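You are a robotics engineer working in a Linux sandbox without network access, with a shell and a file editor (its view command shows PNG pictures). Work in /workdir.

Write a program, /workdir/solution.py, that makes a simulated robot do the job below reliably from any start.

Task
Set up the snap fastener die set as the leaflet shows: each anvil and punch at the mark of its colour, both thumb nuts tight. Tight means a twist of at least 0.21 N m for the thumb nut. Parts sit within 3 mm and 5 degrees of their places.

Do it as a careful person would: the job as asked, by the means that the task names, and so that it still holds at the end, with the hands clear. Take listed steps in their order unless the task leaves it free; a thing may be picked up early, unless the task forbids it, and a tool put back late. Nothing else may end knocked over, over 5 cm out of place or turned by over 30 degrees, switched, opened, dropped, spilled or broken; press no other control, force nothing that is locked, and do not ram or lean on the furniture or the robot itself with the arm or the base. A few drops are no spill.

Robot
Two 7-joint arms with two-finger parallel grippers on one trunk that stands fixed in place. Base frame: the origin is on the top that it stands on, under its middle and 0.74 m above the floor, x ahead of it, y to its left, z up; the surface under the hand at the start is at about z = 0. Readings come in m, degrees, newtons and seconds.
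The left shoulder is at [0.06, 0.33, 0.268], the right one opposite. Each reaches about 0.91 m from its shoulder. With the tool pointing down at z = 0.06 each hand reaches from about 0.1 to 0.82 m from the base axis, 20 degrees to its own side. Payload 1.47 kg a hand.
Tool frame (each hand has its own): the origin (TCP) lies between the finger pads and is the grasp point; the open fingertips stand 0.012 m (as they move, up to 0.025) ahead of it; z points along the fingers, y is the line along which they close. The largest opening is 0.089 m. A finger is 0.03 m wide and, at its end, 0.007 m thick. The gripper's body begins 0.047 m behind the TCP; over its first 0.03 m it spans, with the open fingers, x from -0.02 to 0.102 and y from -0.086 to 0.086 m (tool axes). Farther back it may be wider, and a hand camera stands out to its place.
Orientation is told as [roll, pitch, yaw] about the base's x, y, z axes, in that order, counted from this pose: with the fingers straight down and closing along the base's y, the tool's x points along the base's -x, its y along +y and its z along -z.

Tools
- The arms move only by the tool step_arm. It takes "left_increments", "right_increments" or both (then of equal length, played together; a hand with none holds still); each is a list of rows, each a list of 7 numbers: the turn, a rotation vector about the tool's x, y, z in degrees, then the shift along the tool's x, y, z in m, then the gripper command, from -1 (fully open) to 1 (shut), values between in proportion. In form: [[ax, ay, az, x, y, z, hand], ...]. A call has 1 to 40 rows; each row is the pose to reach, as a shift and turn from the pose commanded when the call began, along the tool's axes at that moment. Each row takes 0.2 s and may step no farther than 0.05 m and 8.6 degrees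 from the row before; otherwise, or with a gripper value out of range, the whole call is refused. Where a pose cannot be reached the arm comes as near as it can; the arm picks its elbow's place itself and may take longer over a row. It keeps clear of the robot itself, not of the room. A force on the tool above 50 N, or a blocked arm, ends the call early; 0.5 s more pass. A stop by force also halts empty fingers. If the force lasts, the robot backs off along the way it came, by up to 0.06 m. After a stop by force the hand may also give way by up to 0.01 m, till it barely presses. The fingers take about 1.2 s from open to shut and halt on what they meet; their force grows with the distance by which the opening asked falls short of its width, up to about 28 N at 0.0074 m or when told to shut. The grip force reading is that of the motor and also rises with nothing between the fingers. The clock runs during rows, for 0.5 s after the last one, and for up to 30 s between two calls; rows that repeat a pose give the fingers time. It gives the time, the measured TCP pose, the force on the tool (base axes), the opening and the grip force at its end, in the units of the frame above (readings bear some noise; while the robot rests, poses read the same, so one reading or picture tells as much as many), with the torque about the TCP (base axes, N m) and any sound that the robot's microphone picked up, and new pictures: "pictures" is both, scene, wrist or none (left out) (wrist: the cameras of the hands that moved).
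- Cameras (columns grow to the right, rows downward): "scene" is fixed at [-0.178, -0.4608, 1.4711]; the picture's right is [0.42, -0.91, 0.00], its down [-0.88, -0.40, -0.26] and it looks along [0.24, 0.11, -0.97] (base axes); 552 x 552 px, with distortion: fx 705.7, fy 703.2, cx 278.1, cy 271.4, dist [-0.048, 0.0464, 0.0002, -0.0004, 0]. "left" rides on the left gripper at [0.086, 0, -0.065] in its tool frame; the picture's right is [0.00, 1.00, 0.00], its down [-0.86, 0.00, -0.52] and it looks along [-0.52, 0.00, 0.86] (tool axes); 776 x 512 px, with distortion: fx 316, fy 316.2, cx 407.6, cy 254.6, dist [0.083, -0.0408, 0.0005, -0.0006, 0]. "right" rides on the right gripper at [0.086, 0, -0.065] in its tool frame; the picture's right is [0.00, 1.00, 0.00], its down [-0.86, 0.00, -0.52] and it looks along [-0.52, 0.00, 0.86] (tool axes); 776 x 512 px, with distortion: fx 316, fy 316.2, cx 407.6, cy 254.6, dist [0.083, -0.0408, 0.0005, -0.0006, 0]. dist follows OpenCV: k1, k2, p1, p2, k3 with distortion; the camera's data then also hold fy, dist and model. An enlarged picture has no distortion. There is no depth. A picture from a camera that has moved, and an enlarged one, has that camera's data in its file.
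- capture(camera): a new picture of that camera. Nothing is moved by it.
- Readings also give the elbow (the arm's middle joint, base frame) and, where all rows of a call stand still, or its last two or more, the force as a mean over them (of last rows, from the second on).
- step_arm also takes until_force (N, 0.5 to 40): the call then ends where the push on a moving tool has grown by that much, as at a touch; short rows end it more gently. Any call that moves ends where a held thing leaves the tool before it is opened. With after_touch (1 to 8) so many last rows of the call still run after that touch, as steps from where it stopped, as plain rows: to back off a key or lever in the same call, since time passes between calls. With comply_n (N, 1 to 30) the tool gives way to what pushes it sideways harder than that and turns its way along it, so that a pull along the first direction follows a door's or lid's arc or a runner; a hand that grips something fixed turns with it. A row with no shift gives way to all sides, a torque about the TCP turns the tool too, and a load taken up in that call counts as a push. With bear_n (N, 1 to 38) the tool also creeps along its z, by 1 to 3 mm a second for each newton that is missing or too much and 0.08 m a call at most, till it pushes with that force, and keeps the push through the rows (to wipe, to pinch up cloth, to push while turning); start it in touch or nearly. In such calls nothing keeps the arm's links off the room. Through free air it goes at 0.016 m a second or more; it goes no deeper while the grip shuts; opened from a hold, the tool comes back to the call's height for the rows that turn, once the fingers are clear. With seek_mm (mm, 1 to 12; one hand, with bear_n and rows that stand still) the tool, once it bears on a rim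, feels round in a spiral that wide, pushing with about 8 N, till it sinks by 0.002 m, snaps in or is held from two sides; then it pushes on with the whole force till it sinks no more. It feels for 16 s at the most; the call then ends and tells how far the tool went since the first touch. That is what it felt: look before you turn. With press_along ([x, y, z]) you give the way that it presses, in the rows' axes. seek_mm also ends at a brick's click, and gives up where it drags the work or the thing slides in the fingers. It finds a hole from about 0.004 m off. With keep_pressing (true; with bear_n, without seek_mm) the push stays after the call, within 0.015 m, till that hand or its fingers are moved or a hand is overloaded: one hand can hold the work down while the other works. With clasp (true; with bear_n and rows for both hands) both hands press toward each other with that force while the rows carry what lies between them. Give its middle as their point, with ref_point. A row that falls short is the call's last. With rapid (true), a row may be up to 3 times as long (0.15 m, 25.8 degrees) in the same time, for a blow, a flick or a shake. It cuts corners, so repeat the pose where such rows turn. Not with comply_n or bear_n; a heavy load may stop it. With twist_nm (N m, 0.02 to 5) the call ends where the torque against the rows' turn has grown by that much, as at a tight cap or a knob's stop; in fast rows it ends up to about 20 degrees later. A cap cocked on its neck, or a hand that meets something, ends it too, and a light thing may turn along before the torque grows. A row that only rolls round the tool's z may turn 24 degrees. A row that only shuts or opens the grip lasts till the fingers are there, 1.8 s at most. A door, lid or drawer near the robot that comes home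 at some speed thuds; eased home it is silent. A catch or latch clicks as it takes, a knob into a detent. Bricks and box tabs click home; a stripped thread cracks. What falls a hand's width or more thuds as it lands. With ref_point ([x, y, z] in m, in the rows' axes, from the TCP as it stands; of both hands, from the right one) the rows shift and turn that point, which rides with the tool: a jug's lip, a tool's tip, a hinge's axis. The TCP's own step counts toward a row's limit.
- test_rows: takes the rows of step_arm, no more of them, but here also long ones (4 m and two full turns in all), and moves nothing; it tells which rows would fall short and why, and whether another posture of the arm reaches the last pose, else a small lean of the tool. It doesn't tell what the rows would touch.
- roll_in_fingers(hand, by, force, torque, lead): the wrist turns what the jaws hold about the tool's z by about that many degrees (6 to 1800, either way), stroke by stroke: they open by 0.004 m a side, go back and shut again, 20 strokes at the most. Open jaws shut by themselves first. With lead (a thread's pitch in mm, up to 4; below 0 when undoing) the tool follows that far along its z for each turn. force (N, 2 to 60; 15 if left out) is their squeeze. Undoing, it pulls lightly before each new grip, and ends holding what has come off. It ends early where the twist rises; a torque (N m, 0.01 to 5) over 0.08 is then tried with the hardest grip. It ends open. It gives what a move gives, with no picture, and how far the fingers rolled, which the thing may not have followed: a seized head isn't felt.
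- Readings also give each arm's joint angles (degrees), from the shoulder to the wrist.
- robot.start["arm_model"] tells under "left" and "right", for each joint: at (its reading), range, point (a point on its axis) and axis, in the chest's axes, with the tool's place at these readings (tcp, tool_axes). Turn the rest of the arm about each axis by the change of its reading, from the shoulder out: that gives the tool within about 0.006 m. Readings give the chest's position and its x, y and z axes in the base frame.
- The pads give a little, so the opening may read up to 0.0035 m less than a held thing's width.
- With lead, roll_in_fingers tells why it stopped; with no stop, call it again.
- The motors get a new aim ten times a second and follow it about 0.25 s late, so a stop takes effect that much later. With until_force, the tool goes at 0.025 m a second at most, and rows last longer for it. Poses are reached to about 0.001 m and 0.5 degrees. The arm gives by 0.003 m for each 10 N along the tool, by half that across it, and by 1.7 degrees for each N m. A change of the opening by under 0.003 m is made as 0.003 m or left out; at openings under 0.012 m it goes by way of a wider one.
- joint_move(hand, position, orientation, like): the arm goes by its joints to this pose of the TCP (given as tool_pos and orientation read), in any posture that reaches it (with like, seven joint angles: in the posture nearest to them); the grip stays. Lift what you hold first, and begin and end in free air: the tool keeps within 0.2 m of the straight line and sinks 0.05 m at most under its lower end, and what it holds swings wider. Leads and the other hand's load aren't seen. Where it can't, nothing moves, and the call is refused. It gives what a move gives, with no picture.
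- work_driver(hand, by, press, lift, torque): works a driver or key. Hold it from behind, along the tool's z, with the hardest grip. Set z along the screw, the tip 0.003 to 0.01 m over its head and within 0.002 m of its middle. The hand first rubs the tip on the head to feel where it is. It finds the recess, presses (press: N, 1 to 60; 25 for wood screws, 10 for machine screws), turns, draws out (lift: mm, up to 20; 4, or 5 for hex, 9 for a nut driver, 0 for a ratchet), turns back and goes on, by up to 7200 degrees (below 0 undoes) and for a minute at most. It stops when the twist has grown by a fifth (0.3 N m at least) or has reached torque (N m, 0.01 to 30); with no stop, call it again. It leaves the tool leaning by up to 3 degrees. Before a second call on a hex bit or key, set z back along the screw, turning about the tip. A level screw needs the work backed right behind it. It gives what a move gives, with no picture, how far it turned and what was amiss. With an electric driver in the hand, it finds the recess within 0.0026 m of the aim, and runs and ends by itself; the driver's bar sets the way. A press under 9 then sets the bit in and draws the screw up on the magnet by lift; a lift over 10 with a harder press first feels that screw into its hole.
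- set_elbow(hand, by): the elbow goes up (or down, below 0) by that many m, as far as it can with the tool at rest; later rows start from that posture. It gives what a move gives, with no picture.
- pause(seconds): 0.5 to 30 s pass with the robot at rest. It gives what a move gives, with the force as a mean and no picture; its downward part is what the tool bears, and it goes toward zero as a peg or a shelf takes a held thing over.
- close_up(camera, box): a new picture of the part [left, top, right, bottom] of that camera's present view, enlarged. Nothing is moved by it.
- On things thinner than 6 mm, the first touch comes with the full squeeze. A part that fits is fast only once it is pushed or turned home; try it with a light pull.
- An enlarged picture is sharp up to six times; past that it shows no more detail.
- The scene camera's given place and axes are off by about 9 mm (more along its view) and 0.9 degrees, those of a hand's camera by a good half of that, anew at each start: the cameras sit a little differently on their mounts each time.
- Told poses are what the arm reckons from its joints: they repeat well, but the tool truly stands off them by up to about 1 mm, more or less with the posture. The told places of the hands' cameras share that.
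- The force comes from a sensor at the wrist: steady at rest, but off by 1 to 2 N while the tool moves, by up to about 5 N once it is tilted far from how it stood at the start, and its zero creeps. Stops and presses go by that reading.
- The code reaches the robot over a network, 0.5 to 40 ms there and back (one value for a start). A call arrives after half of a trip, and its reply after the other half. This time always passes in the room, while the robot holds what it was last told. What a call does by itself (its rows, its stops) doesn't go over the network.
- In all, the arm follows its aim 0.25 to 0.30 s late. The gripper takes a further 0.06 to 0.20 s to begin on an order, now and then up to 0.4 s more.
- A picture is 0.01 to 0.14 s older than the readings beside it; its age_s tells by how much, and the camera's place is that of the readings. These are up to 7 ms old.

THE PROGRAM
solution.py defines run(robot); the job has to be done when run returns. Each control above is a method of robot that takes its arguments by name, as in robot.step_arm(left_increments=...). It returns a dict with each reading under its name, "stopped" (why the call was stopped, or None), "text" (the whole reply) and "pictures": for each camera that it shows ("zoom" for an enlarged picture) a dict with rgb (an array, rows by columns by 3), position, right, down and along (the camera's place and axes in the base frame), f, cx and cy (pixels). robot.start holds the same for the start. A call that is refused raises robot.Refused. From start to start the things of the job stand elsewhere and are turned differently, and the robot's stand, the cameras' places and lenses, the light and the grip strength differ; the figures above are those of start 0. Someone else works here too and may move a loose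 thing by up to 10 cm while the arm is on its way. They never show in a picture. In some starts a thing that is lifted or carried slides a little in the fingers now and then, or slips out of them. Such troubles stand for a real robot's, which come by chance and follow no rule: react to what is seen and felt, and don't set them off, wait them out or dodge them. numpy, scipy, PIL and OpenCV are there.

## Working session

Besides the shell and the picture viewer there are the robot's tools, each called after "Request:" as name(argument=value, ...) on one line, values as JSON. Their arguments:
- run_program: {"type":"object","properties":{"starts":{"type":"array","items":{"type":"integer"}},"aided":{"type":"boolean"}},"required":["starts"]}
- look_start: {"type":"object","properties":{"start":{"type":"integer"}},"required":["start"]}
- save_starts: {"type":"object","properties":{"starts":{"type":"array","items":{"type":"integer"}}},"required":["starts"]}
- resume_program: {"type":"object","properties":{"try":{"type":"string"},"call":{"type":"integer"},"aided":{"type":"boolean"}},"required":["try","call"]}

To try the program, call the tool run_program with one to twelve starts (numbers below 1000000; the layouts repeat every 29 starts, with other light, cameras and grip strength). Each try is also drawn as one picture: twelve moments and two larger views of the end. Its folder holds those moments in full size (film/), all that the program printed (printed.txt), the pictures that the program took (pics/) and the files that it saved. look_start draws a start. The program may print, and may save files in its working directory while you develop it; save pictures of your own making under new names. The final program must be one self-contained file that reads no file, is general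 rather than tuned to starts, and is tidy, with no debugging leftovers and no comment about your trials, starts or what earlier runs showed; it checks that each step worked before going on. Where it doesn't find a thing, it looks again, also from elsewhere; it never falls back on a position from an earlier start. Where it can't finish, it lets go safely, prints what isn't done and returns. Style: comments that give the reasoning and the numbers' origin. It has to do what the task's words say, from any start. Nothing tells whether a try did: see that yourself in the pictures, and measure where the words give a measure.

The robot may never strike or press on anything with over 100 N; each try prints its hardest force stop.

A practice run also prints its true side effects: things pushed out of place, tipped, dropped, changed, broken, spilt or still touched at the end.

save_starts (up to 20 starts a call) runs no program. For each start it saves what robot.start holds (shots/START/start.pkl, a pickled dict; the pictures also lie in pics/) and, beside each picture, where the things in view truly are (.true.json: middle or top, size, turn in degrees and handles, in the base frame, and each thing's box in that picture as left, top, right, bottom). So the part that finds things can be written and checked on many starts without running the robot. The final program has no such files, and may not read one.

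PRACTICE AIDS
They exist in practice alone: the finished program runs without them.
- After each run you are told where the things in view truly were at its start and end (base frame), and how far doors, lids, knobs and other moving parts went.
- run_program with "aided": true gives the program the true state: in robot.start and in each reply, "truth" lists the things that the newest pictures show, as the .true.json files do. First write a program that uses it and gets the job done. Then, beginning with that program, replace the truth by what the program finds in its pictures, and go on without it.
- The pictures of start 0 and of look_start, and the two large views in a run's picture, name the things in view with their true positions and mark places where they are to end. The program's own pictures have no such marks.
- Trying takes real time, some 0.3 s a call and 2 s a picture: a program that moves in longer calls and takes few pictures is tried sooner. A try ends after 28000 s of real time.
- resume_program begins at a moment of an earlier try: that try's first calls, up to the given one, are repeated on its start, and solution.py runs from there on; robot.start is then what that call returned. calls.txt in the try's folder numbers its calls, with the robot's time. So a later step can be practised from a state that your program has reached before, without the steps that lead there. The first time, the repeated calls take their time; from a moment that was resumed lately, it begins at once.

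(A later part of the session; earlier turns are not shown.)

```bash
cd /workdir && cat src/a_geom.py src/b_models.py src/c_kin.py
```

```text
"""Sets up the snap fastener die set in the leaflet's order, by sight and touch.

1. Each hand camera is calibrated on the bolted shoe, whose coloured marks also tell which die
   goes where. The table is surveyed, and each part's pose is found by fitting the edges of its
   shape to close-ups from two sides.
2. For each part a grip is chosen from which it can be seated. A part that lies the wrong way up
   is passed to the other hand; one in a narrow place is first set aside or pushed into the open.
3. Over its seat the part is lined up by sight, lowered by feel and let go, and then looked at.
   The thumb nuts are run down till the wrist feels their twist.
4. When a step goes wrong, the hands are freed, the part is searched for, and the step is tried
   again in another way.
"""
import collections
import contextlib
import functools
import itertools

import cv2
import numpy as np
from scipy.optimize import least_squares
from scipy.spatial.transform import Rotation

MM = 0.001


class Trouble(Exception):
    """A step did not work out; the caller looks again and makes another attempt."""


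class Stuck(Exception):
    """The job cannot be finished."""


class NoWay(Trouble):
    """No clear way was found, and the arm stands in free air."""


class NoGrip(Trouble):
    """The part cannot be taken, passed on or seated as it lies or as it is held."""


# ---------------------------------------------------------------------------------------------
# Poses are 4 x 4 matrices, in metres.
# ---------------------------------------------------------------------------------------------

def pose(position=(0, 0, 0), axes=np.eye(3)):
    T = np.eye(4)
    T[:3, :3], T[:3, 3] = axes, position
    return T


def shift(x=0.0, y=0.0, z=0.0):
    return pose((x, y, z))


def turn(axes, *degrees):
    """A turn about fixed axes, in the order named."""
    angles = degrees if len(degrees) > 1 else degrees[0]
    return pose(axes=Rotation.from_euler(axes, angles, degrees=True).as_matrix())


def nudge(v):
    """The pose of six numbers: a rotation vector in radians, then a shift."""
    return pose(v[3:6], cv2.Rodrigues(np.array(v[:3], float))[0])


def difference(A, B):
    """The six numbers that nudge A, along its own axes, to B."""
    D = inv(A) @ B
    return np.r_[Rotation.from_matrix(D[:3, :3]).as_rotvec(), D[:3, 3]]


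def carry(T, points):
    """Points moved by a pose, or by a stack of poses."""
    points = np.asarray(points, float)
    place = T[..., :3, 3] if T.ndim == 2 else T[..., None, :3, 3]
    return points @ np.swapaxes(T[..., :3, :3], -1, -2) + place


def unit(v):
    return v / np.maximum(norm(v, axis=-1, keepdims=True), 1e-12)


def angle(a, b):
    return np.degrees(np.arccos(np.clip(np.sum(unit(a) * unit(b), -1), -1, 1)))


def along(axis, position):
    """A pose at this position with its z along this axis and its x level."""
    z = unit(np.asarray(axis, float))
    x = unit(np.cross(UP, z) + (1e-9, 0, 0))
    return pose(position, np.c_[x, np.cross(z, x), z])


def level(position, way):
    """An upright pose at this position with its y toward this way."""
    return shift(*position) @ turn('z', np.degrees(np.arctan2(-way[0], way[1])))


def batches(items, size):
    items = iter(items)
    while batch := list(itertools.islice(items, size)):
        yield batch


inv, norm = np.linalg.inv, np.linalg.norm
UP = np.array([0.0, 0.0, 1.0])
DOWN = turn('y', 180)           # the tool with its fingers down and all three angles at zero


# ---------------------------------------------------------------------------------------------
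# Shapes: upright boxes and cylinders, used alike for seeing and for keeping clear.
# ---------------------------------------------------------------------------------------------

def box(x, y, z):
    """A box from three ranges in mm; a single number is a width about the middle."""
    spans = np.array([(-s / 2, s / 2) if np.isscalar(s) else sorted(s) for s in (x, y, z)]) * MM
    return False, spans.mean(1), (spans[:, 1] - spans[:, 0]) / 2


def rod(diameter, z, x=0, y=0):
    """A cylinder along z, in mm."""
    return (True,) + box((x - diameter / 2, x + diameter / 2),
                         (y - diameter / 2, y + diameter / 2), z)[1:]


def ring(diameter, z, x=0, y=0):
    """The rim of a bore: a cylinder of no height."""
    return rod(diameter, (z, z), x, y)


def beyond(x, y, z):
    """Signed distance from a box, given how far a point lies beyond its faces along each axis."""
    outside = np.sqrt(np.maximum(x, 0) ** 2 + np.maximum(y, 0) ** 2 + np.maximum(z, 0) ** 2)
    return outside + np.minimum(np.maximum(np.maximum(x, y), z), 0)


class Shape:
    """Solids, lines that only show in a picture (rims of bores, painted marks), and smooth
    solids that stand for something with no edges."""

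    def __init__(self, solids, lines=(), smooth=()):
        self.solids, self.edged = [*solids, *smooth], [*solids, *lines]
        self.round, self.mid, self.half = (np.array(column) for column in zip(*self.solids))
        self.low, self.high = (self.mid - self.half).min(0), (self.mid + self.half).max(0)

    def distance(self, points, exact=0.08):
        """Signed distance from the shape. Farther off than exact, that of its bounding box will do."""
        xyz = np.ascontiguousarray(points.reshape(-1, 3).T, np.float32)
        low, high, mid, half = (np.float32(array.T[..., None])
                                for array in (self.low, self.high, self.mid, self.half))
        result = beyond(*np.maximum(low - xyz, xyz - high))
        near = result < exact
        x, y, z = np.abs(xyz[:, None, near] - mid)
        x[self.round], y[self.round] = np.hypot(x[self.round], y[self.round]), 0
        result[near] = beyond(x - half[0], y - half[1], z - half[2]).min(0)
        return result.reshape(points.shape[:-1])

    def hides(self, points, eye):
        """Which points the solids hide from the eye. They shrink by 0.2 mm for it, so that a
        solid does not hide its own outline."""
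        half = self.half - 0.2 * MM
        start, way = eye - self.mid, (points - eye)[:, None] + 1e-12
        a, b = (-half - start) / way, (half - start) / way
        enter, leave = np.minimum(a, b).max(-1), np.maximum(a, b).min(-1)
        flat = np.sum(way[..., :2] ** 2, -1)
        closest = -np.sum(start[:, :2] * way[..., :2], -1) / flat
        spread = closest ** 2 - (np.sum(start[:, :2] ** 2, -1) - half[:, 0] ** 2) / flat
        spread = np.where(self.round, np.sign(spread) * np.sqrt(np.abs(spread)), np.inf)
        enter, leave = np.maximum(enter, closest - spread), np.minimum(leave, closest + spread)
        return np.any((enter < leave) & (enter < 1) & (leave > 0), -1)

    def outline(self, eye, pitch):
        """Points about a pitch apart on all edges that could show from the eye, and the
        edges' directions there."""
        points, ways = [], []

        def line(a, b):
            count = int(min(norm(b - a) / pitch, 24) + 0.5)
            points.append(a + np.outer((np.arange(count) + 0.5) / max(count, 1), b - a))
            ways.append(np.tile(unit(b - a), (count, 1)))

        for is_round, mid, half in self.edged:
            if is_round:
                count = int(np.clip(2 * np.pi * half[0] / pitch, 10, 60))
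                phi = np.linspace(0, 2 * np.pi, count, endpoint=False)
                out = np.c_[np.cos(phi), np.sin(phi), 0 * phi]
                for z in {-half[2], half[2]}:
                    points.append(mid + half[0] * out + z * UP)
                    ways.append(np.cross(UP, out))
                x, y = (eye - mid)[:2]
                for side in (-1, 1):
                    phi = np.arctan2(y, x) + side * np.arccos(min(half[0] / np.hypot(x, y), 1))
                    flank = mid + half[0] * np.array([np.cos(phi), np.sin(phi), 0])
                    line(flank - half[2] * UP, flank + half[2] * UP)
            else:
                corners = set(itertools.product(*[(-h, h) for h in half]))
                for a, b in itertools.combinations(np.array(sorted(corners)), 2):
                    if np.count_nonzero(a - b) == 1:
                        line(mid + a, mid + b)
        return np.vstack(points), np.vstack(ways)

    def skin(self):
        """Points on the surface, for distance checks; closer together on slim solids."""
        points = []
        for is_round, mid, half in self.solids:
            pitch = np.clip(half.min(), 4.5 * MM, 12 * MM)
            ticks = [np.linspace(-1, 1, int(np.ceil(2 * h / pitch)) + 1) for h in half]
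            grid = np.stack(np.meshgrid(*ticks), -1).reshape(-1, 3)
            grid = grid[np.abs(grid).max(1) == 1]
            if is_round:
                grid[:, :2] = unit(grid[:, :2]) * np.abs(grid[:, :2]).max(1, keepdims=True)
            points.append(mid + grid * half)
        return np.vstack(points)


class Body:
    """A shape at a pose."""

    def __init__(self, shape, T):
        self.shape, self.T = shape, T

    def distance(self, points, exact=0.08):
        return self.shape.distance(carry(inv(self.T), points), exact)

    def hides(self, points, eye):
        back = inv(self.T)
        return self.shape.hides(carry(back, points), carry(back, eye))


class Balls:
    """An arm's links, as far as they hide things."""

    def __init__(self, middles, radii):
        self.middles, self.radii = middles, radii

    def hides(self, points, eye):
        ways, middles = points - eye, self.middles - eye
        share = np.clip(ways @ middles.T / np.sum(ways ** 2, 1, keepdims=True), 0, 1)
        return np.any(norm(share[..., None] * ways[:, None] - middles, axis=-1) < self.radii, 1)


def cuboid(middle, half):
    """The corners of a box that is square to the base."""
    return middle + np.array(list(itertools.product((-1, 1), repeat=3))) * half


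def clearance(bodies, points, exact=0.08):
    """Each point's distance from the nearest body or from the table, whose top is z = 0."""
    return functools.reduce(np.minimum, (body.distance(points, exact) for body in bodies), points[..., 2])


@functools.lru_cache(64)
def hand_shape(opening_mm, camera=True):
    """The gripper in its tool frame, measured in pictures from the other hand."""
    h, tip = opening_mm / 2, fingertip(opening_mm * MM) / MM
    solids = [box(52, 103, (-80, -46)), box(72, 100, (-155, -80)), box((-58, -30), 40, (-118, -78))]
    for s in (-1, 1):
        solids += [box(32, (s * h, s * (h + 6.5)), (tip - 40, tip)),
                   box(17, (s * (h + 6), s * (h + 13)), (tip - 44, tip - 10)),
                   box(28, (s * (h + 1), s * (h + 14)), (tip - 70, tip - 40)),
                   box(14, (s * (h + 13), s * (h + 24)), (tip - 70, tip - 47)),
                   box(14, (s * (h + 24), s * min(h + 51, 86)), (tip - 88, tip - 58))]
    if camera:
        solids += [box((30, 72), 12, (-126, -88)), box((68, 108), 28, (-99, -68))]
    return Shape(solids)


def fingertip(opening):
    """How far the fingertips stand ahead of the TCP. They swing on links of 55 mm, from
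    12 mm when open to 25 mm at an opening of 18 mm."""
    return np.sqrt(0.055 ** 2 - (opening / 2 - 0.009) ** 2) - 0.030


# The robot's stand: its foot with the plate on it, and the pole that leans backward from there.
STAND = Body(Shape([rod(110, (0, 90)), box((-130, 70), 80, (80, 115)),
                    box((-300, 0), (-150, 150), (400, 900)), box((-150, 25), 110, (100, 400))]),
             pose())

# The die set. All sizes were measured by fitting edges to calibrated close-ups. The shoe's frame
# lies in the middle of its top face, with x away from the marks and y along the row of holes.
STATIONS = (-45, 0, 45)         # y of the three holes, marks and bushes
PILLARS = (-100, 100)
DIE_COLOURS = ('red', 'green', 'blue')
SHOE_HEIGHT = 20 * MM
SHOE = Shape(
    [box(109.8, 249.7, (-19.8, 0))]
    + [solid for s in (-1, 1) for solid in (
        rod(12, (0, 51.5), 0, s * 100), rod(8, (51.5, 67.4), 0, s * 100),       # pillar and stud
        rod(4.9, (0, 20), 35.5, s * 54.6),                                      # fence pin
        box((-50.9, -47.1), (s * 62.2, s * 71), (0, 35.7)),                     # slotted post
        box((-41, -37.2), (s * 62.2, s * 71), (0, 35.7)),
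        box((-50.9, -37.2), (s * 71, s * 76.3), (0, 35.7)),
        box((-47.1, -41), (s * 62.2, s * 71), (0, 10)),                         # the slot's floor
        box(23.5, (s * 124.85, s * 146.5), (-19.8, -15)))],                     # ear
    [line for y in STATIONS for line in (ring(9.9, 0, 0, y), box((-31, -17), (y - 15, y + 15), 0))])
MARKS = np.array([(-24, y, 0) for y in STATIONS]) * MM

# What else stands on the table: the wooden racks, and the wooden holder of the guard.
RACKS = [Shape([box(34, 149.5, (0, height))], [ring(bore, height, 0, y) for y in (-50, 0, 50)])
         for height, bore in ((18, 9.6), (40, 11))]
HOLDER, HOLDER_FLOOR = Shape([box((s * 3, s * 18), 99, (0, 20)) for s in (-1, 1)]), 5 * MM

# The leaflet leans back by 28 degrees. Its box covers the prop behind it, and in front the 4 mm
# by which its fit may be off. The wall begins behind the prop.
LEAFLET, LEAFLET_LEAN = Shape([box((-4, 60), 440, (0, 305))]), turn('y', 28)
WALL = Shape([box((190, 400), 3000, (0, 1500))])
# Till the table has been surveyed, anything may be as high as a standing punch, and the far
# side of the table as high as the leaflet.
UNSEEN = Body(Shape([box((0, 800), 2000, (0, 85)), box((520, 800), 2000, (0, 280)),
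                     box((650, 800), 2000, (0, 900))]), pose())


class Kind:
    """A sort of part. Its frame lies at the end that goes in first, with z up when it is seated.

    zones: where it can be gripped across its x, as (z from, z to, width) in mm; the first of
        them is the coloured body of a round part.
    seats: the places of its frame on the shoe, in mm.
    entry: how far above its seat it first meets the shoe or a part on it, in mm."""

    def __init__(self, name, colours, shape, zones, seats, entry, is_round=True, two_ends=False):
        self.name, self.colours, self.shape, self.is_round = name, colours, shape, is_round
        self.zones, self.entry = np.array(zones) * MM, entry * MM
        self.seats = [shift(*np.array(seat) * MM) for seat in seats]
        self.middle = self.zones[0, :2].mean() * UP
        self.flip = shift(z=shape.low[2] + shape.high[2]) @ turn('x', 180) if two_ends else None
        # The poses in its own frame in which it is the same thing again.
        self.spins = np.array([turn('z', a) for a in range(0, 360, 15 if is_round else 180)])
        self.twins = np.r_[self.spins, self.flip @ self.spins] if two_ends else self.spins


ANVIL = Kind('anvil', DIE_COLOURS,
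             Shape([rod(21.95, (12, 26)), rod(9.6, (1.2, 12))], [ring(7, 0)]),
             [(12, 26, 22), (1, 12, 9.6)], [(0, y, -12) for y in STATIONS], 12)
FENCE = Kind('cloth fence', ('white',),
             Shape([box(16, 136, (0, 15.8))], [ring(7, z, 0, y) for y in (-55, 55) for z in (0, 15.8)]),
             [(0, 16, 16)], [(35.5, 0, 0)], 20, is_round=False, two_ends=True)
SPACER = Kind('pillar spacer', ('black',),
              Shape([rod(21.95, (0.2, 39.8))], [ring(12.8, 0), ring(12.8, 40)]),
              [(0, 40, 22)], [(0, y, 0) for y in PILLARS], 67.5, two_ends=True)
PLATE = Kind('guide plate', ('white',),
             Shape([box(36, 232, (0, 14))] + [rod(14.7, (14, 19), 0, y) for y in STATIONS],
                   [ring(11.6, 19, 0, y) for y in STATIONS]
                   + [ring(13, z, 0, y) for y in PILLARS for z in (0, 14)]),
             [(0, 14, 36)], [(0, 0, 40)], 27.5, is_round=False)
NUT = Kind('thumb nut', ('yellow',),
           Shape([rod(29.5, (6, 17)), rod(19.5, (0, 6))], [ring(8.6, 0), ring(8.6, 17)]),
           [(6, 17, 29.5), (0, 6, 19.5)], [(0, y, 61) for y in PILLARS], 6.5)
THREAD = 7 * MM                 # from where a nut first rests on its stud down to the plate
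SPRING = Kind('urethane spring', ('orange',),
              Shape([rod(24.9, (0, 20))], [ring(15.9, 0), ring(15.9, 20)]),
              [(0, 20, 25)], [(0, y, 54) for y in STATIONS], 5, two_ends=True)
PUNCH = Kind('punch', DIE_COLOURS,
             Shape([rod(24.8, (50, 65.2)), rod(9.6, (1.2, 50))], [ring(6.6, 0)], [rod(12, (65.2, 67.7))]),
             [(50, 65, 25), (2, 50, 9.6)], [(0, y, 24) for y in STATIONS], 50)
GUARD = Kind('finger guard', ('yellow',),
             Shape([], [box(4.6, 139.5, (0, 60)), box(4.6, 111.5, (14, 46))],
                   [box(4.6, 139.5, (0, 14)), box(4.6, 139.5, (46, 60)),
                    box(4.6, (55.7, 69.7), (0, 60)), box(4.6, (-69.7, -55.7), (0, 60))]),
             [(46, 60, 4.6)], [(-44, 0, 10)], 26, is_round=False, two_ends=True)
STEPS = (ANVIL, FENCE, SPACER, PLATE, NUT, SPRING, PUNCH, GUARD)        # the leaflet's order


class Part(Body):
    def __init__(self, kind, colour, T):
        super().__init__(kind.shape, T)
        self.kind, self.colour = kind, colour
        self.seat = None                    # the number of its seat, once it sits there

    @property
    def middle(self):
        return carry(self.T, self.kind.middle)

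    @property
    def points(self):
        return carry(self.T, self.shape.skin[::3])

    def sits_at(self, seat):
        """Whether it is at this pose, by the task's 3 mm and 5 degrees less the error of a fit."""
        poses, centre = seat @ self.kind.twins, [(self.shape.low + self.shape.high) / 2]
        off = norm(carry(poses, centre)[:, 0] - carry(self.T, centre), axis=-1)
        askew = np.max([angle(poses[:, :3, axis], self.T[:3, axis])
                        for axis in ([2] if self.kind.is_round else [1, 2])], 0)
        return bool(np.any((off < 2.6 * MM) & (askew < 4)))

    def __str__(self):
        return f'{self.colour} {self.kind.name}'


# ---------------------------------------------------------------------------------------------
# The arm's kinematics, from the joint axes that the robot tells.
# ---------------------------------------------------------------------------------------------

def spin(axis, radians):
    """Rotation matrices about one axis, for an array of angles."""
    K, radians = np.cross(np.eye(3), axis), np.asarray(radians)[..., None, None]
    return np.eye(3) + np.sin(radians) * K + (1 - np.cos(radians)) * (K @ K)


def times(R, v):
    return (R @ v[..., None])[..., 0]


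def spin_between(axis, a, b):
    """The angle about the axis that takes a to b."""
    return np.arctan2(np.cross(a, b) @ axis, np.sum(a * b, -1) - (a @ axis) * (b @ axis))


def spin_until(axis, a, b, product, branch):
    """The angle about the axis at which a has this dot product with b; NaN if none has."""
    fixed = (a @ axis) * (b @ axis)
    size = np.hypot(np.cross(a, b) @ axis, np.sum(a * b, -1) - fixed)
    with np.errstate(invalid='ignore', divide='ignore'):
        return spin_between(axis, a, b) + branch * np.arccos((product - fixed) / size)


class Chain:
    """Seven joints; the first three meet in the shoulder, the fifth and sixth in the wrist."""

    def __init__(self, model, chest):
        self.at, self.range = np.array(model['at']), np.array(model['range'])
        self.range[5, 0] = 5        # the wrist is singular when straight, so it stays bent one way
        self.points = carry(chest, model['point'])
        self.axes = unit(np.array(model['axis']) @ chest[:3, :3].T)
        self.tool = chest @ pose(model['tcp'], np.transpose(model['tool_axes']))
        shoulder, _, upper, elbow, wrist, _, flange = self.points
        self.shoulder = shoulder
        bend = elbow + self.axes[4] * ((wrist - elbow) @ self.axes[4])
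        bend = wrist + elbow - bend
        # Balls along the links, as (link, middle, radius); the radii are read off pictures.
        runs = [(0, shoulder * (1, 1, 0.15), shoulder, 5, 0.052),
                (1, shoulder - 0.04 * self.axes[1], shoulder + 0.04 * self.axes[1], 3, 0.06),
                (3, shoulder, upper, 6, 0.055),
                (3, elbow - 0.04 * self.axes[3], elbow + 0.04 * self.axes[3], 3, 0.055),
                (4, elbow, bend, 2, 0.055), (4, bend, wrist, 7, 0.05),
                (6, wrist - 0.025 * self.axes[5], wrist + 0.025 * self.axes[5], 2, 0.05),
                (6, wrist, flange + 0.097 * unit(flange - self.tool[:3, 3]), 3, 0.048),
                (7, flange, flange + 0.05 * unit(flange - self.tool[:3, 3]), 2, 0.043)]
        balls = [(link, middle, radius) for link, a, b, count, radius in runs
                 for middle in np.linspace(a, b, count)]
        self.link, self.middles, self.radii = (np.array(column) for column in zip(*balls))

    def forward(self, q):
        """The tool's poses and the middles of the links' balls, for a stack of postures."""
        q = np.radians(np.atleast_2d(q) - self.at)
        frames = [np.tile(np.eye(4), (len(q), 1, 1))]
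        for point, axis, radians in zip(self.points, self.axes, q.T):
            step = frames[0].copy()
            step[:, :3, :3] = spin(axis, radians)
            step[:, :3, 3] = point - step[:, :3, :3] @ point
            frames.append(frames[-1] @ step)
        links = np.stack(frames, 1)[:, self.link]
        return frames[7] @ self.tool, times(links[..., :3, :3], self.middles) + links[..., :3, 3]

    def postures(self, T, margin=5):
        """All postures that reach a tool pose, this many degrees inside the joints' ranges.

        The last joint is stepped through its range. That fixes the wrist, whose distance from
        the shoulder gives the elbow; the others follow in closed form, with two branches each
        for the fifth and the second joint."""
        a, (shoulder, elbow, wrist, flange) = self.axes, self.points[[0, 3, 4, 6]]
        last, *branches = np.meshgrid(np.arange(*self.range[6], 3.0), *[(-1, 1)] * 3)
        t7, (b2, b4, b5) = np.radians(last.ravel() - self.at[6]), [b.ravel() for b in branches]
        moved = T @ inv(self.tool)
        R6 = moved[:3, :3] @ spin(a[6], -t7)
        v = carry(moved, flange + spin(a[6], -t7) @ (wrist - flange)) - shoulder
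        fore, upper = wrist - elbow, elbow - shoulder
        t4 = spin_until(a[3], fore, upper, (np.sum(v * v, -1) - fore @ fore - upper @ upper) / 2, b4)
        R4 = spin(a[3], t4)
        u, sixth = upper + R4 @ fore, R6 @ a[5]
        t5 = spin_until(a[4], a[5], times(R4.swapaxes(1, 2), u), np.sum(sixth * v, -1), b5)
        R5 = R4 @ spin(a[4], t5)

        def frame(first, second):
            third = unit(np.cross(first, second))
            return np.stack([unit(first), np.cross(third, unit(first)), third], -1)

        R3 = frame(v, sixth) @ frame(u, R5 @ a[5]).swapaxes(1, 2)
        t6 = spin_between(a[5], a[6], (R3 @ R5).swapaxes(1, 2) @ R6 @ a[6])
        t2 = spin_until(a[1], a[2], a[0], R3 @ a[2] @ a[0], b2)
        t1 = spin_between(a[0], spin(a[1], t2) @ a[2], R3 @ a[2])
        t3 = spin_between(a[2], a[1], (spin(a[0], t1) @ spin(a[1], t2)).swapaxes(1, 2) @ R3 @ a[1])
        q = self.at + np.degrees(np.stack([t1, t2, t3, t4, t5, t6, t7], -1))
        middle = self.range.mean(1)
        q = (q - middle + 180) % 360 - 180 + middle
        return q[self.slack(q) > margin]

    def slack(self, q):
        """How many degrees the nearest joint limit is away."""
        return np.minimum(q - self.range[:, 0], self.range[:, 1] - q).min(-1)

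    def strain(self, tools):
        """A rough cost of reaching tool poses, infinite out of reach. The wrist lies 0.247 m
        behind the TCP and 0.076 m off its axis. With the elbow folded up it is 0.16 m from the
        shoulder, and with the arm straight 0.635 m."""
        shoulder = times(tools[..., :3, :3].swapaxes(-1, -2), self.shoulder - tools[..., :3, 3])
        x, y, z = np.moveaxis(shoulder, -1, 0)
        span = np.hypot(np.hypot(x, y) - 0.076, z + 0.247)
        spare = np.minimum(span - 0.16, 0.635 - span)
        return np.where(spare > 0, 2000 * np.maximum(0.04 - spare, 0), np.inf)

    def follow(self, q, T):
        """The posture that a straight move from q to T ends in, or None if it leaves a range.
        Like the arm itself, it moves the joints as little as it can."""
        q = np.array(q, float)
        for _ in range(40):
            tools = self.forward(q + np.r_[[np.zeros(7)], 0.05 * np.eye(7)])[0]
            miss = difference(tools[0], T) * (0.3, 0.3, 0.3, 1, 1, 1)
            if norm(miss) < 0.3 * MM:
                return q
            D = inv(tools[0]) @ tools[1:]
            J = np.c_[0.3 * D[:, [2, 0, 1], [1, 2, 0]], D[:, :3, 3]].T / 0.05
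            step = J.T @ np.linalg.solve(J @ J.T + 1e-8 * np.eye(6), miss)
            q += step * min(1, 6 / np.abs(step).max())
            if self.slack(q) < 1.5:
                break
        return None
```

```bash
cd /workdir && cat src/d_arm.py src/e_view.py src/f_shoe.py
```

```text
WIDE = 0.0888                   # the largest opening
CAMERA = np.array([0.086, 0, -0.065])


def viewpoint(point, distance, slant, heading):
    """The tool pose from which the camera sees a point, this many degrees off the plumb line,
    looking toward this heading. The line of sight is 24 degrees off the tool's z, which is near
    the picture's middle and between the open fingers."""
    T = turn('yz', 24 - slant, heading) @ DOWN
    return shift(*(point - carry(T, CAMERA + distance * carry(turn('y', -24), UP)))) @ T


class Arm:
    """One arm: its readings, the pose last commanded, and moves that keep clear of things."""

    def __init__(self, robot, name, obstacles):
        self.robot, self.name, self.obstacles = robot, name, obstacles
        start = robot.start
        chest = pose(start['chest position'], np.transpose(start['chest axes']))
        self.chain = Chain(start['arm_model'][name], chest)
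        self.side = np.sign(self.chain.shoulder[1])
        self.other = None
        self.held = self.grasp = None       # the part in the fingers, and its pose in the tool
        self.rest = None                    # a pose in which that part would rest on the table
        self.width = 0.0                    # how wide the part is between the pads
        self.command = -1.0
        self.mount = np.eye(4)              # the camera's true pose in its told one
        self.shoe = None                    # the shoe's pose as this arm reckons it
        self.white = None                   # the table's colour in this camera
        self.read(start)
        self.aim = self.T                   # the pose last commanded
        self.parked = self.T, self.q

    def read(self, reply):
        def get(key):
            return np.array(reply[f'{self.name}_{key}'])

        self.stand(shift(*get('tool_pos')) @ turn('xyz', *get('orientation')) @ DOWN, get('joint angles'))
        self.opening = float(get('opening'))
        self.force, self.torque = get('ft_force'), get('wrist_torque')  # DEV

    def stand(self, T, q):
        self.T, self.q = T, q
        if self.held:
            self.held.T = T @ self.grasp

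    @property
    def is_out(self):
        """Whether the hand is out to its own side, where it is parked."""
        return bool(self.T[1, 3] * self.side > 0.6)

    @contextlib.contextmanager
    def supposed(self, T, q):
        """Plan as if the arm, and the part in it, stood elsewhere."""
        real = self.T, self.q
        self.stand(T, q)
        try:
            yield
        finally:
            self.stand(*real)

    def call(self, control, **arguments):
        try:
            reply = getattr(self.robot, control)(**arguments)
        except self.robot.Refused as refusal:
            log('   refused', control, self.name, refusal, self.q, arguments.get('like') and np.array(arguments['like']), self.T[:3, 3], arguments.get('position'))  # DEV
            raise NoWay(f'{control} was refused: {refusal}') from refusal
        log_call(self, control, arguments, reply)  # DEV
        if f'{self.name}_tool_pos' in reply:
            self.read(reply)
            self.other.read(reply)
        return reply

    def rows(self, T, step=0.04, rest=0):
        """Rows for a straight move from the commanded pose."""
        move = difference(self.aim, T)
        move[:3] = np.degrees(move[:3])
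        count = int(np.clip(np.ceil(max(norm(move[3:]) / step, norm(move[:3]) / 8)), 1, 40 - rest))
        shares = np.r_[np.arange(1, count + 1) / count, np.ones(rest)]
        return {f'{self.name}_increments': [[*(move * s).tolist(), self.command] for s in shares]}

    def slide(self, T, step=0.04, rest=0, **options):
        """A straight move. Returns why it was stopped, if it was."""
        move = difference(self.aim, T)
        stopped = self.call('step_arm', **self.rows(T, step, rest), **options)['stopped']
        if stopped and 'until_force' in options:        # the command stays on the move's line
            share = difference(self.aim, self.T)[3:] @ move[3:] / (move[3:] @ move[3:] + 1e-12)
            T = self.aim @ nudge(share * move)
        # The arm sticks within about 0.6 mm of its aim, so the aim is the better guess of what
        # the next rows count from, unless the move ended somewhere else.
        miss = difference(T, self.T)
        self.aim = T if norm(miss[3:]) < 1.5 * MM and norm(miss[:3]) < np.radians(1) else self.T
        return stopped

    def set_opening(self, opening):
        self.command = float(np.clip(1 - 2 * opening / WIDE, -1, 1))
        self.slide(self.aim, rest=1)

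    def hand(self, camera=True, wider=0):
        return hand_shape(round(((self.width if self.held else self.opening) + wider) / MM), camera)

    def links(self):
        return Balls(self.chain.forward(self.q)[1][0], self.chain.radii)

    def skin(self):
        """Points on the hand and on what it holds, in the tool's frame."""
        held = [carry(self.grasp, self.held.shape.skin)] if self.held else []
        return np.vstack([self.hand().skin, *held])

    def holds(self):
        """Whether the opening is that of the part; the pads give by up to 3.5 mm."""
        return max(self.width - 4.5 * MM, MM) < self.opening < self.width + 2.5 * MM

    def link_room(self, q):
        """For each posture, how far the links stay from things, the other arm and themselves.
        The robot's own guard halts a hand up to 35 mm from the other arm and 17 mm from its own
        base, so most of that much is no room."""
        tools, balls = self.chain.forward(q)
        link, radii = self.chain.link, self.chain.radii
        moving, far = link > 1, radii.max() + 0.08
        room = (clearance(self.obstacles(), balls[:, moving], far) - radii[moving]).min(1)
        other_tool, other_balls = self.other.chain.forward(self.other.q)
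        gaps = norm(balls[:, :, None] - other_balls[:, None], axis=-1) - radii[:, None] - radii
        other_hand = Body(self.other.hand(), other_tool[0]).distance(balls, far) - radii
        own = (norm(balls[:, link > 4, None] - balls[:, None, link < 2], axis=-1)
               - radii[link > 4, None] - radii[link < 2])
        # The hand against both arms' links, in the tool's frame.
        near = np.concatenate([balls[:, link < 5], np.broadcast_to(other_balls, balls.shape)], 1)
        kept = np.r_[(radii + 0.01 * (link < 2))[link < 5], radii + 0.03 * (link < 7)]
        hand = self.hand().distance(carry(inv(tools), near), far) - kept
        return np.min([room, gaps.min((1, 2)) - 0.02, other_hand.min(1) - 0.01, own.min((1, 2)),
                       hand.min(1)], 0)

    def hand_room(self, tools):
        """For each tool pose, how far the hand and what it holds stay from things."""
        bodies = self.obstacles() + [Body(self.other.hand(), self.other.T)]
        bodies += [self.other.held] if self.other.held else []
        return clearance(bodies, carry(tools, self.skin())).min(-1)

    def options(self, tools, costs=0, margin=8):
        """The ways to take one of these tool poses, cheapest first, as (cost, tool, posture).
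        The cost is in degrees of joint travel. Nearness to a joint limit or to a thing counts as
        further travel; so do a low elbow and a twisted upper arm."""
        found = []
        for T, extra in zip(tools, np.broadcast_to(costs, len(tools))):
            q = self.chain.postures(T, margin)
            cost = norm((q - self.q) * (1, 1, 1, 1, 0.7, 0.7, 0.4), axis=1) + extra
            cost += 4 * np.maximum(35 - self.chain.slack(q), 0) + np.maximum(np.abs(q[:, 2]) - 60, 0)
            found += [(cost[i], T, q[i]) for i in np.argsort(cost)[:36:2]]
        good = []
        for batch in batches(sorted(found, key=lambda option: option[0]), 150):
            cost, tools, q = (np.array(column) for column in zip(*batch))
            room = self.link_room(q)
            elbow = self.chain.forward(q)[1][:, self.chain.link == 4][:, 0, 2]
            cost += 3000 * np.maximum(0.04 - room, 0) + 600 * np.maximum(0.52 - elbow, 0)
            good += [(cost[i], tools[i], q[i]) for i in np.nonzero(room > 0.008)[0]]
            if len(good) > 60:
                break
        return sorted(good, key=lambda option: option[0])

    def way_is_clear(self, a, b, goal):
        """Whether the leg from posture a to b, on the way to this goal, keeps clear of things."""
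        q = np.r_[[self.q, goal], np.linspace(a, b, 3 + int(np.abs(b - a).max() / 3))]
        links = self.link_room(q)
        if links.min() < min(0.008, links[0] - MM):
            return False
        tools = self.chain.forward(q)[0]
        gone = norm(tools[:, :3, 3] - tools[:2, None, :3, 3], axis=-1)
        # The hand keeps 2 cm from known things, and 7 cm over the table for the sake of unknown
        # ones. Near where it stands and near the goal it needs no more than it has there.
        for room, usual in ((self.hand_room(tools), 0.02), (carry(tools, self.skin())[..., 2].min(1), 0.07)):
            ends = room[:2, None]
            if np.any(room < np.minimum(usual, (ends - 0.3 * np.abs(ends) - MM + 0.2 * gone).min(0))):
                return False
        return True

    def route(self, goal):
        """Postures that lead to the goal in straight joint moves: direct, or by way of higher
        places, or by way of postures scattered about the middle."""
        def raised(q, by):
            higher = self.chain.follow(q, shift(z=by) @ self.chain.forward(q)[0][0])
            return [] if higher is None else [higher]

        scatter = np.random.default_rng(0).normal(size=(150, 7)) * np.linspace(8, 50, 150)[:, None]
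        detours = [[], *([a] for a in (self.q + goal) / 2 + scatter if self.chain.slack(a) > 5)]
        for height, tries in ((0, 1), (0.05, 1), (0.12, 8), (0.2, 8), (0.1, 150), (0, 150)):
            first, last = (raised(q, height) if height else [] for q in (self.q, goal))
            for detour in detours[:tries]:
                stops = [self.q, *first, *detour, *last, goal]
                legs = sorted(zip(stops, stops[1:]), key=lambda leg: -norm(leg[1] - leg[0]))
                if all(self.way_is_clear(*leg, goal) for leg in legs):
                    return stops
        raise NoWay(f'no clear way for the {self.name} arm')

    def swing(self, T, q):
        """A short move by the joints. Returns why it was stopped, if it was. Beside the robot's
        own body joint_move keeps a wider berth than rows do, so what it refuses is gone in rows."""
        angles = Rotation.from_matrix((T @ DOWN)[:3, :3]).as_euler('xyz', degrees=True)
        try:
            stopped = self.call('joint_move', hand=self.name, position=T[:3, 3].tolist(),
                                orientation=angles.tolist(), like=q.tolist())['stopped']
            self.aim = self.T if stopped else T
            return stopped
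        except NoWay:
            between = np.linspace(self.q, q, 2 + int(np.abs(q - self.q).max() / 20))[1:-1]
            for tool in [*self.chain.forward(between)[0], T]:
                if stopped := self.slide(tool, step=0.025):
                    return stopped
                if norm((self.T - tool)[:3, 3]) > 5 * MM:
                    raise

    def travel(self, T, goal):
        """A move through free air by the joints, in legs short enough to be taken straight."""
        stops = self.route(goal)
        postures = [q for a, b in zip(stops, stops[1:])
                    for q in np.linspace(a, b, 2 + int(np.abs(b - a)[:6].max() / 45))[1:]
                    if self.chain.slack(q) > 2]
        for q, tool in zip(postures, [*self.chain.forward(postures)[0][:-1], T]):
            stopped = self.swing(tool, q)
            if self.held and not self.holds():
                raise Trouble('it has slipped out')
            if stopped:
                raise Trouble(f'the {self.name} arm was stopped: {stopped}')
            log_posture(self, q)  # DEV
            if np.abs(self.q - q).max() > 30:
                raise NoWay(f'the {self.name} arm has taken another posture')

    def travel_to_any(self, tools, costs=0):
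        """Go to the cheapest of these tool poses that is clear of things and can be got to."""
        tools = np.array(tools)
        clear = self.hand_room(tools) > 0.015
        failure = NoWay(f'the {self.name} arm cannot reach there')
        for _, T, q in self.options(tools[clear], (costs + np.zeros(len(tools)))[clear])[:60:12]:
            try:
                return self.travel(T, q)
            except NoWay as trouble:
                failure = trouble
        raise failure

    def picture(self, points=None):
        """A picture from this hand's camera: its whole view, or enlarged about some points."""
        if points is None:
            picture = self.call('capture', camera=self.name)['pictures'][self.name]
            if self.white is None:
                self.white = np.median(picture['rgb'].reshape(-1, 3), 0).astype(np.float32)
            self.whole = View(picture, self)
            keep(self.whole, 'whole')  # DEV
            return self.whole
        pixels = self.whole.project(carry(self.whole.tool @ inv(self.T), points))
        size = self.whole.size
        # Enlarging is sharp up to six times.
        span = size * np.clip(np.max((1.15 * np.ptp(pixels, axis=0) + 20) / size), 1 / 6, 1)
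        corner = np.clip((pixels.max(0) + pixels.min(0) - span) / 2, 0, size - span)
        reply = self.call('close_up', camera=self.name, box=[int(v) for v in (*corner, *corner + span)])
        keep(View(reply['pictures']['zoom'], self), 'zoom', truth=reply.get('truth'))  # DEV
        return View(reply['pictures']['zoom'], self)


# ---------------------------------------------------------------------------------------------
# Seeing: a picture from a hand camera, and the fit of a shape's edges to pictures.
# ---------------------------------------------------------------------------------------------

# Hue from, hue to (degrees) and least saturation, once the table's colour is taken for white.
COLOURS = {'red': (-20, 9, 0.33), 'orange': (12, 29, 0.55), 'wood': (24, 38, 0.22),
           'yellow': (36, 58, 0.42), 'green': (120, 170, 0.3), 'blue': (215, 245, 0.38)}


class View:
    """A picture, with the robot as it stood for it."""

    def __init__(self, picture, arm):
        self.arm, self.rgb = arm, picture['rgb']
        axes = np.c_[picture['right'], picture['down'], picture['along']]
        self.told = pose(picture['position'], Rotation.from_matrix(axes).as_matrix())
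        self.focus = np.array([picture['f'], picture.get('fy', picture['f'])])
        self.centre = np.array([picture['cx'], picture['cy']])
        self.lens = np.array(picture.get('dist', np.zeros(5)), float)
        self.size = np.array(self.rgb.shape[1::-1])
        self.tool = arm.T
        # Pads that press on a part look sunk into it, and hide that much more of its outline.
        self.hands = [Body(a.hand(camera=a is not arm, wider=-4 * MM if a.held else 0), a.T)
                      for a in (arm, arm.other)]
        self.links = [arm.links(), arm.other.links()]

    @property
    def T(self):
        return self.told @ self.arm.mount

    @property
    def eye(self):
        return self.T[:3, 3]

    def project(self, points):
        """Pixels of points. What lies outside the lens's field lands far off the picture."""
        local = carry(inv(self.T), points)
        xy = local[..., :2] / np.maximum(local[..., 2:], 1e-4)
        x, y, r2 = xy[..., 0], xy[..., 1], np.minimum(np.sum(xy * xy, -1), 2.5)
        k1, k2, p1, p2, k3 = self.lens
        gain = 1 + r2 * (k1 + r2 * (k2 + r2 * k3))
        bent = np.stack([x * (gain + 2 * p1 * y + 2 * p2 * x) + p2 * r2,
                         y * (gain + 2 * p2 * x + 2 * p1 * y) + p1 * r2], -1)
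        return np.clip(np.where(r2[..., None] < 2.5, bent, xy) * self.focus + self.centre, -1e4, 1e4)

    def rays(self, pixels):
        xy = (np.reshape(pixels, (-1, 1, 2)) - self.centre) / self.focus
        xy = cv2.undistortPoints(xy, np.eye(3), self.lens)[:, 0]
        return unit(np.c_[xy, np.ones(len(xy))] @ self.T[:3, :3].T)

    def at_height(self, pixels, z):
        """Where the rays of these pixels meet a level plane."""
        rays = self.rays(pixels)
        return self.eye + rays * ((z - self.eye[2]) / np.minimum(rays[:, 2:], -0.05))

    def scale(self, point):
        """Pixels to the metre at a point."""
        return self.focus[0] / max(carry(inv(self.T), point)[2], 0.02)

    def shows(self, points, bodies=(), border=3):
        pixels = self.project(points)
        shown = np.all((pixels > border) & (pixels < self.size - 1 - border), -1)
        for body in [*self.hands, *self.links, *bodies]:
            shown[shown] = ~body.hides(points[shown], self.eye)
        return shown

    def tone(self):
        """The picture on a scale of ratios, so that an edge counts alike in light and shade."""
        return cv2.GaussianBlur(np.log(self.rgb.astype(np.float32) + 25), (0, 0), 1.0)

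    def masks(self):
        """Where the picture has each colour."""
        balanced = cv2.GaussianBlur(self.rgb.astype(np.float32), (0, 0), 0.7) / self.arm.white
        hue, saturation, value = cv2.split(cv2.cvtColor(balanced, cv2.COLOR_RGB2HSV))
        lit = value > 0.12
        masks = {name: ((hue - low) % 360 < high - low) & (saturation > least) & lit
                 for name, (low, high, least) in COLOURS.items()}
        masks['wood'] &= ~masks['orange'] & ~masks['yellow']
        # Glare burns the flat top of a brass nut out to white.
        _, patches = cv2.connectedComponents(np.uint8(self.rgb[..., :2].min(2) > 240))
        rim = cv2.dilate(np.uint8(masks['yellow']), np.ones((5, 5))) > 0
        masks['yellow'] |= np.isin(patches, patches[rim]) & (patches > 0)
        masks['white'] = (value > 0.42) & (saturation < 0.25)

        def shade(width):
            """Brightness against what is left when dark spots under this width are wiped out."""
            size = int(width * self.focus[0] / max(self.eye[2], 0.1)) | 1
            return value / (cv2.morphologyEx(value, cv2.MORPH_CLOSE, np.ones((size, size))) + 1e-3)

        # In glare a black part is as light as a shadow, but a shadow keeps the table's warm tint.
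        cool = balanced[..., 2] > 1.05 * balanced[..., 0]
        masks['black'] = (shade(0.06) < np.where(cool, 0.58, 0.3)) & ((saturation < 0.38) | ~lit)
        masks['hole'] = shade(0.02) < 0.75
        return {name: mask.astype(np.uint8) for name, mask in masks.items()}

    def blobs(self, colour, z):
        """The patches of a colour, each as its pixels laid on the level plane at height z, and
        with its area as seen face on."""
        _, labels, stats, _ = cv2.connectedComponentsWithStats(self.masks[colour])
        for label, (left, top, width, height, count) in enumerate(stats):
            if label and count > 4:
                inside = np.argwhere(labels[top:top + height, left:left + width] == label)
                points = self.at_height(inside[::1 + count // 400, ::-1] + (left, top), z)
                way = carry(inv(self.T), points.mean(0))
                yield points, count * (way[2] / self.focus[0]) ** 2 * way[2] / norm(way)

    def has(self, colour, points):
        """Whether the picture has this colour at each point."""
        return sample(self.masks[colour], np.round(self.project(points))[:, None])[:, 0] > 0


def sample(image, pixels):
    grid = pixels.reshape(len(pixels), -1, 2).astype(np.float32)
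    values = cv2.remap(image, grid, None, cv2.INTER_LINEAR, borderMode=cv2.BORDER_REPLICATE)
    return values.reshape(pixels.shape[:-1] + image.shape[2:])


def edges_near(view, body, others, reach):
    """The body's visible edge points, their normals in the picture, and for each the offsets
    (m) and strengths (0 to 1) of the four clearest edges within reach along that normal."""
    scale = view.scale(body.T[:3, 3])
    local, ways = body.shape.outline(carry(inv(body.T), view.eye), max(7 / scale, 1.2 * MM))
    points, ways = carry(body.T, local), ways @ body.T[:3, :3].T
    shown = view.shows(points, [body, *others]) & (points[:, 2] > -2 * MM)
    points, pixels = points[shown], view.project(points[shown])
    if len(points) < 6:
        return None
    tangents = unit(view.project(points + 0.1 * MM * ways[shown]) - pixels)
    normals = tangents[:, ::-1] * (1, -1)
    half = int(max(reach * scale, 2)) + 3
    steps = np.arange(-half, half + 1)
    lines = pixels[:, None] + steps[:, None] * normals[:, None]
    profile = np.mean([sample(view.tone, lines + t * tangents[:, None]) for t in (-3, -1, 1, 3)], 0)
    slope = norm(profile[:, 2:] - profile[:, :-2], axis=-1) / 2
    before, here, after = slope[:, :-2], slope[:, 1:-1], slope[:, 2:]
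    # Grain alone gives slopes of up to 0.012 a pixel; a plain edge has 0.05 and more.
    strength = np.clip((here - 0.012) / 0.04, 0, 1) * (here > before) * (here >= after)
    offsets = steps[2:-2] + (after - before) / np.maximum(4 * here - 2 * before - 2 * after, 1e-6)
    best = np.argsort(-strength - here * (strength > 0), 1)[:, :4]
    return (points, pixels, normals, np.take_along_axis(offsets, best, 1) / scale,
            np.take_along_axis(strength, best, 1))


def fit_edges(body, views, others, sigma, frame=None, reaches=(3 * MM, 1.2 * MM, 0.6 * MM)):
    """Move the body till its edges lie on the pictures' edges.

    sigma tells how far it may turn (degrees) and shift (mm) along the axes of frame. Each edge
    point is drawn to the picture's edges near it, by a pull that narrows step by step, so that
    shadows and neighbours lose their say. Returns the pose and the share of the edge points
    that found an edge."""
    frame = pose(body.T[:3, 3]) if frame is None else frame
    sigma = np.r_[np.radians(sigma[:3]), np.array(sigma[3:]) * MM] + 1e-9
    start, v, share = inv(frame) @ body.T, np.zeros(6), 0.0
    for reach in reaches:
        now, rows = frame @ nudge(v) @ start, []
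        probes = [frame @ nudge(v + 1e-5 * d) @ start @ inv(now) for d in np.eye(6)]
        for view in views:
            found = edges_near(view, Body(body.shape, now), others, reach)
            if found:
                points, pixels, normals, offsets, strengths = found
                moves = view.project(carry(np.array(probes), points)) - pixels
                scale = view.scale(now[:3, 3])
                rows.append((np.sum(moves * normals, -1).T / 1e-5 / scale, offsets, strengths,
                             np.full(len(points), max(0.8 / scale, 0.15 * MM))))
        if not rows:
            return now, 0.0
        J, offsets, strengths, grain = (np.concatenate(column) for column in zip(*rows))
        step = np.zeros(6)
        for width in np.geomspace(0.6 * reach, 0.2 * reach, 8):
            width = np.maximum(width, grain)
            miss = offsets - (J @ step)[:, None]
            pull = strengths * np.exp(-0.5 * (miss / width[:, None]) ** 2)
            # Neighbouring points err together, so five of them count as one.
            pull = pull / (pull.sum(1, keepdims=True) + 0.1) / (5 * width[:, None] ** 2)
            H = J.T @ (J * pull.sum(1, keepdims=True)) + np.diag(sigma ** -2)
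            step = np.linalg.solve(H, J.T @ np.sum(pull * offsets, 1) - v / sigma ** 2)
        v += step
        near = np.abs(offsets - (J @ step)[:, None]) < 2 * grain[:, None]
        share = np.minimum(2.5 * strengths * near, 1).max(1).mean()
    return frame @ nudge(v) @ start, share


# ---------------------------------------------------------------------------------------------
# The shoe is the one thing that is bolted down, so it also serves to calibrate the cameras.
# ---------------------------------------------------------------------------------------------

def spot_shoe(view):
    """The shoe's pose and the colours of its marks in the order of STATIONS, or None."""
    # A mark has 420 square mm; a post may hide a part of it.
    marks = [[(points.mean(0), colour) for points, area in view.blobs(colour, SHOE_HEIGHT)
              if 120 < area / MM ** 2 < 600] for colour in DIE_COLOURS]
    best, best_share = None, 0.6
    for trio in itertools.product(*marks):
        for (a, first), (b, second), (c, third) in itertools.permutations(trio):
            if abs(norm(c - a) - 0.09) < 0.013 and norm((a + c) / 2 - b) < 0.007:
                T = level(b, c - a) @ shift(*-MARKS[1])
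                T, share = fit_edges(Body(SHOE, T), [view], [], (1, 1, 3, 8, 8, 12),
                                     reaches=np.array([8, 4, 2, 1, 0.6]) * MM)
                if share > best_share:
                    best, best_share = (T, [first, second, third]), share
    return best


def calibrate(arm, sightings):
    """Find the camera's true place on the hand from poses of the shoe seen in several views,
    each given in that view's camera frame. Returns the shoe's pose and each misfit (m)."""
    first_view, first_seen = sightings[0]
    first = first_view.T @ first_seen
    guess = level((*first[:2, 3], SHOE_HEIGHT), first[:3, 1])

    def misfits(v):
        shoe = guess @ nudge(np.r_[0, 0, v[6:]])
        return np.array([difference(shoe, view.told @ nudge(v[:6]) @ seen) for view, seen in sightings])

    def residuals(v):
        # A sighting is good to 0.1 degrees and 0.3 mm, the told mount to 0.6 degrees and 7 mm.
        return np.r_[(misfits(v) / np.repeat([0.002, 0.3 * MM], 3)).ravel(),
                     v[:6] / np.repeat([0.01, 7 * MM], 3), v[9] / (0.3 * MM)]

    v = least_squares(residuals, np.zeros(10), x_scale=MM).x
    arm.mount = nudge(v[:6])
    return guess @ nudge(np.r_[0, 0, v[6:]]), np.abs(misfits(v)[:, 3:]).max(1)
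```

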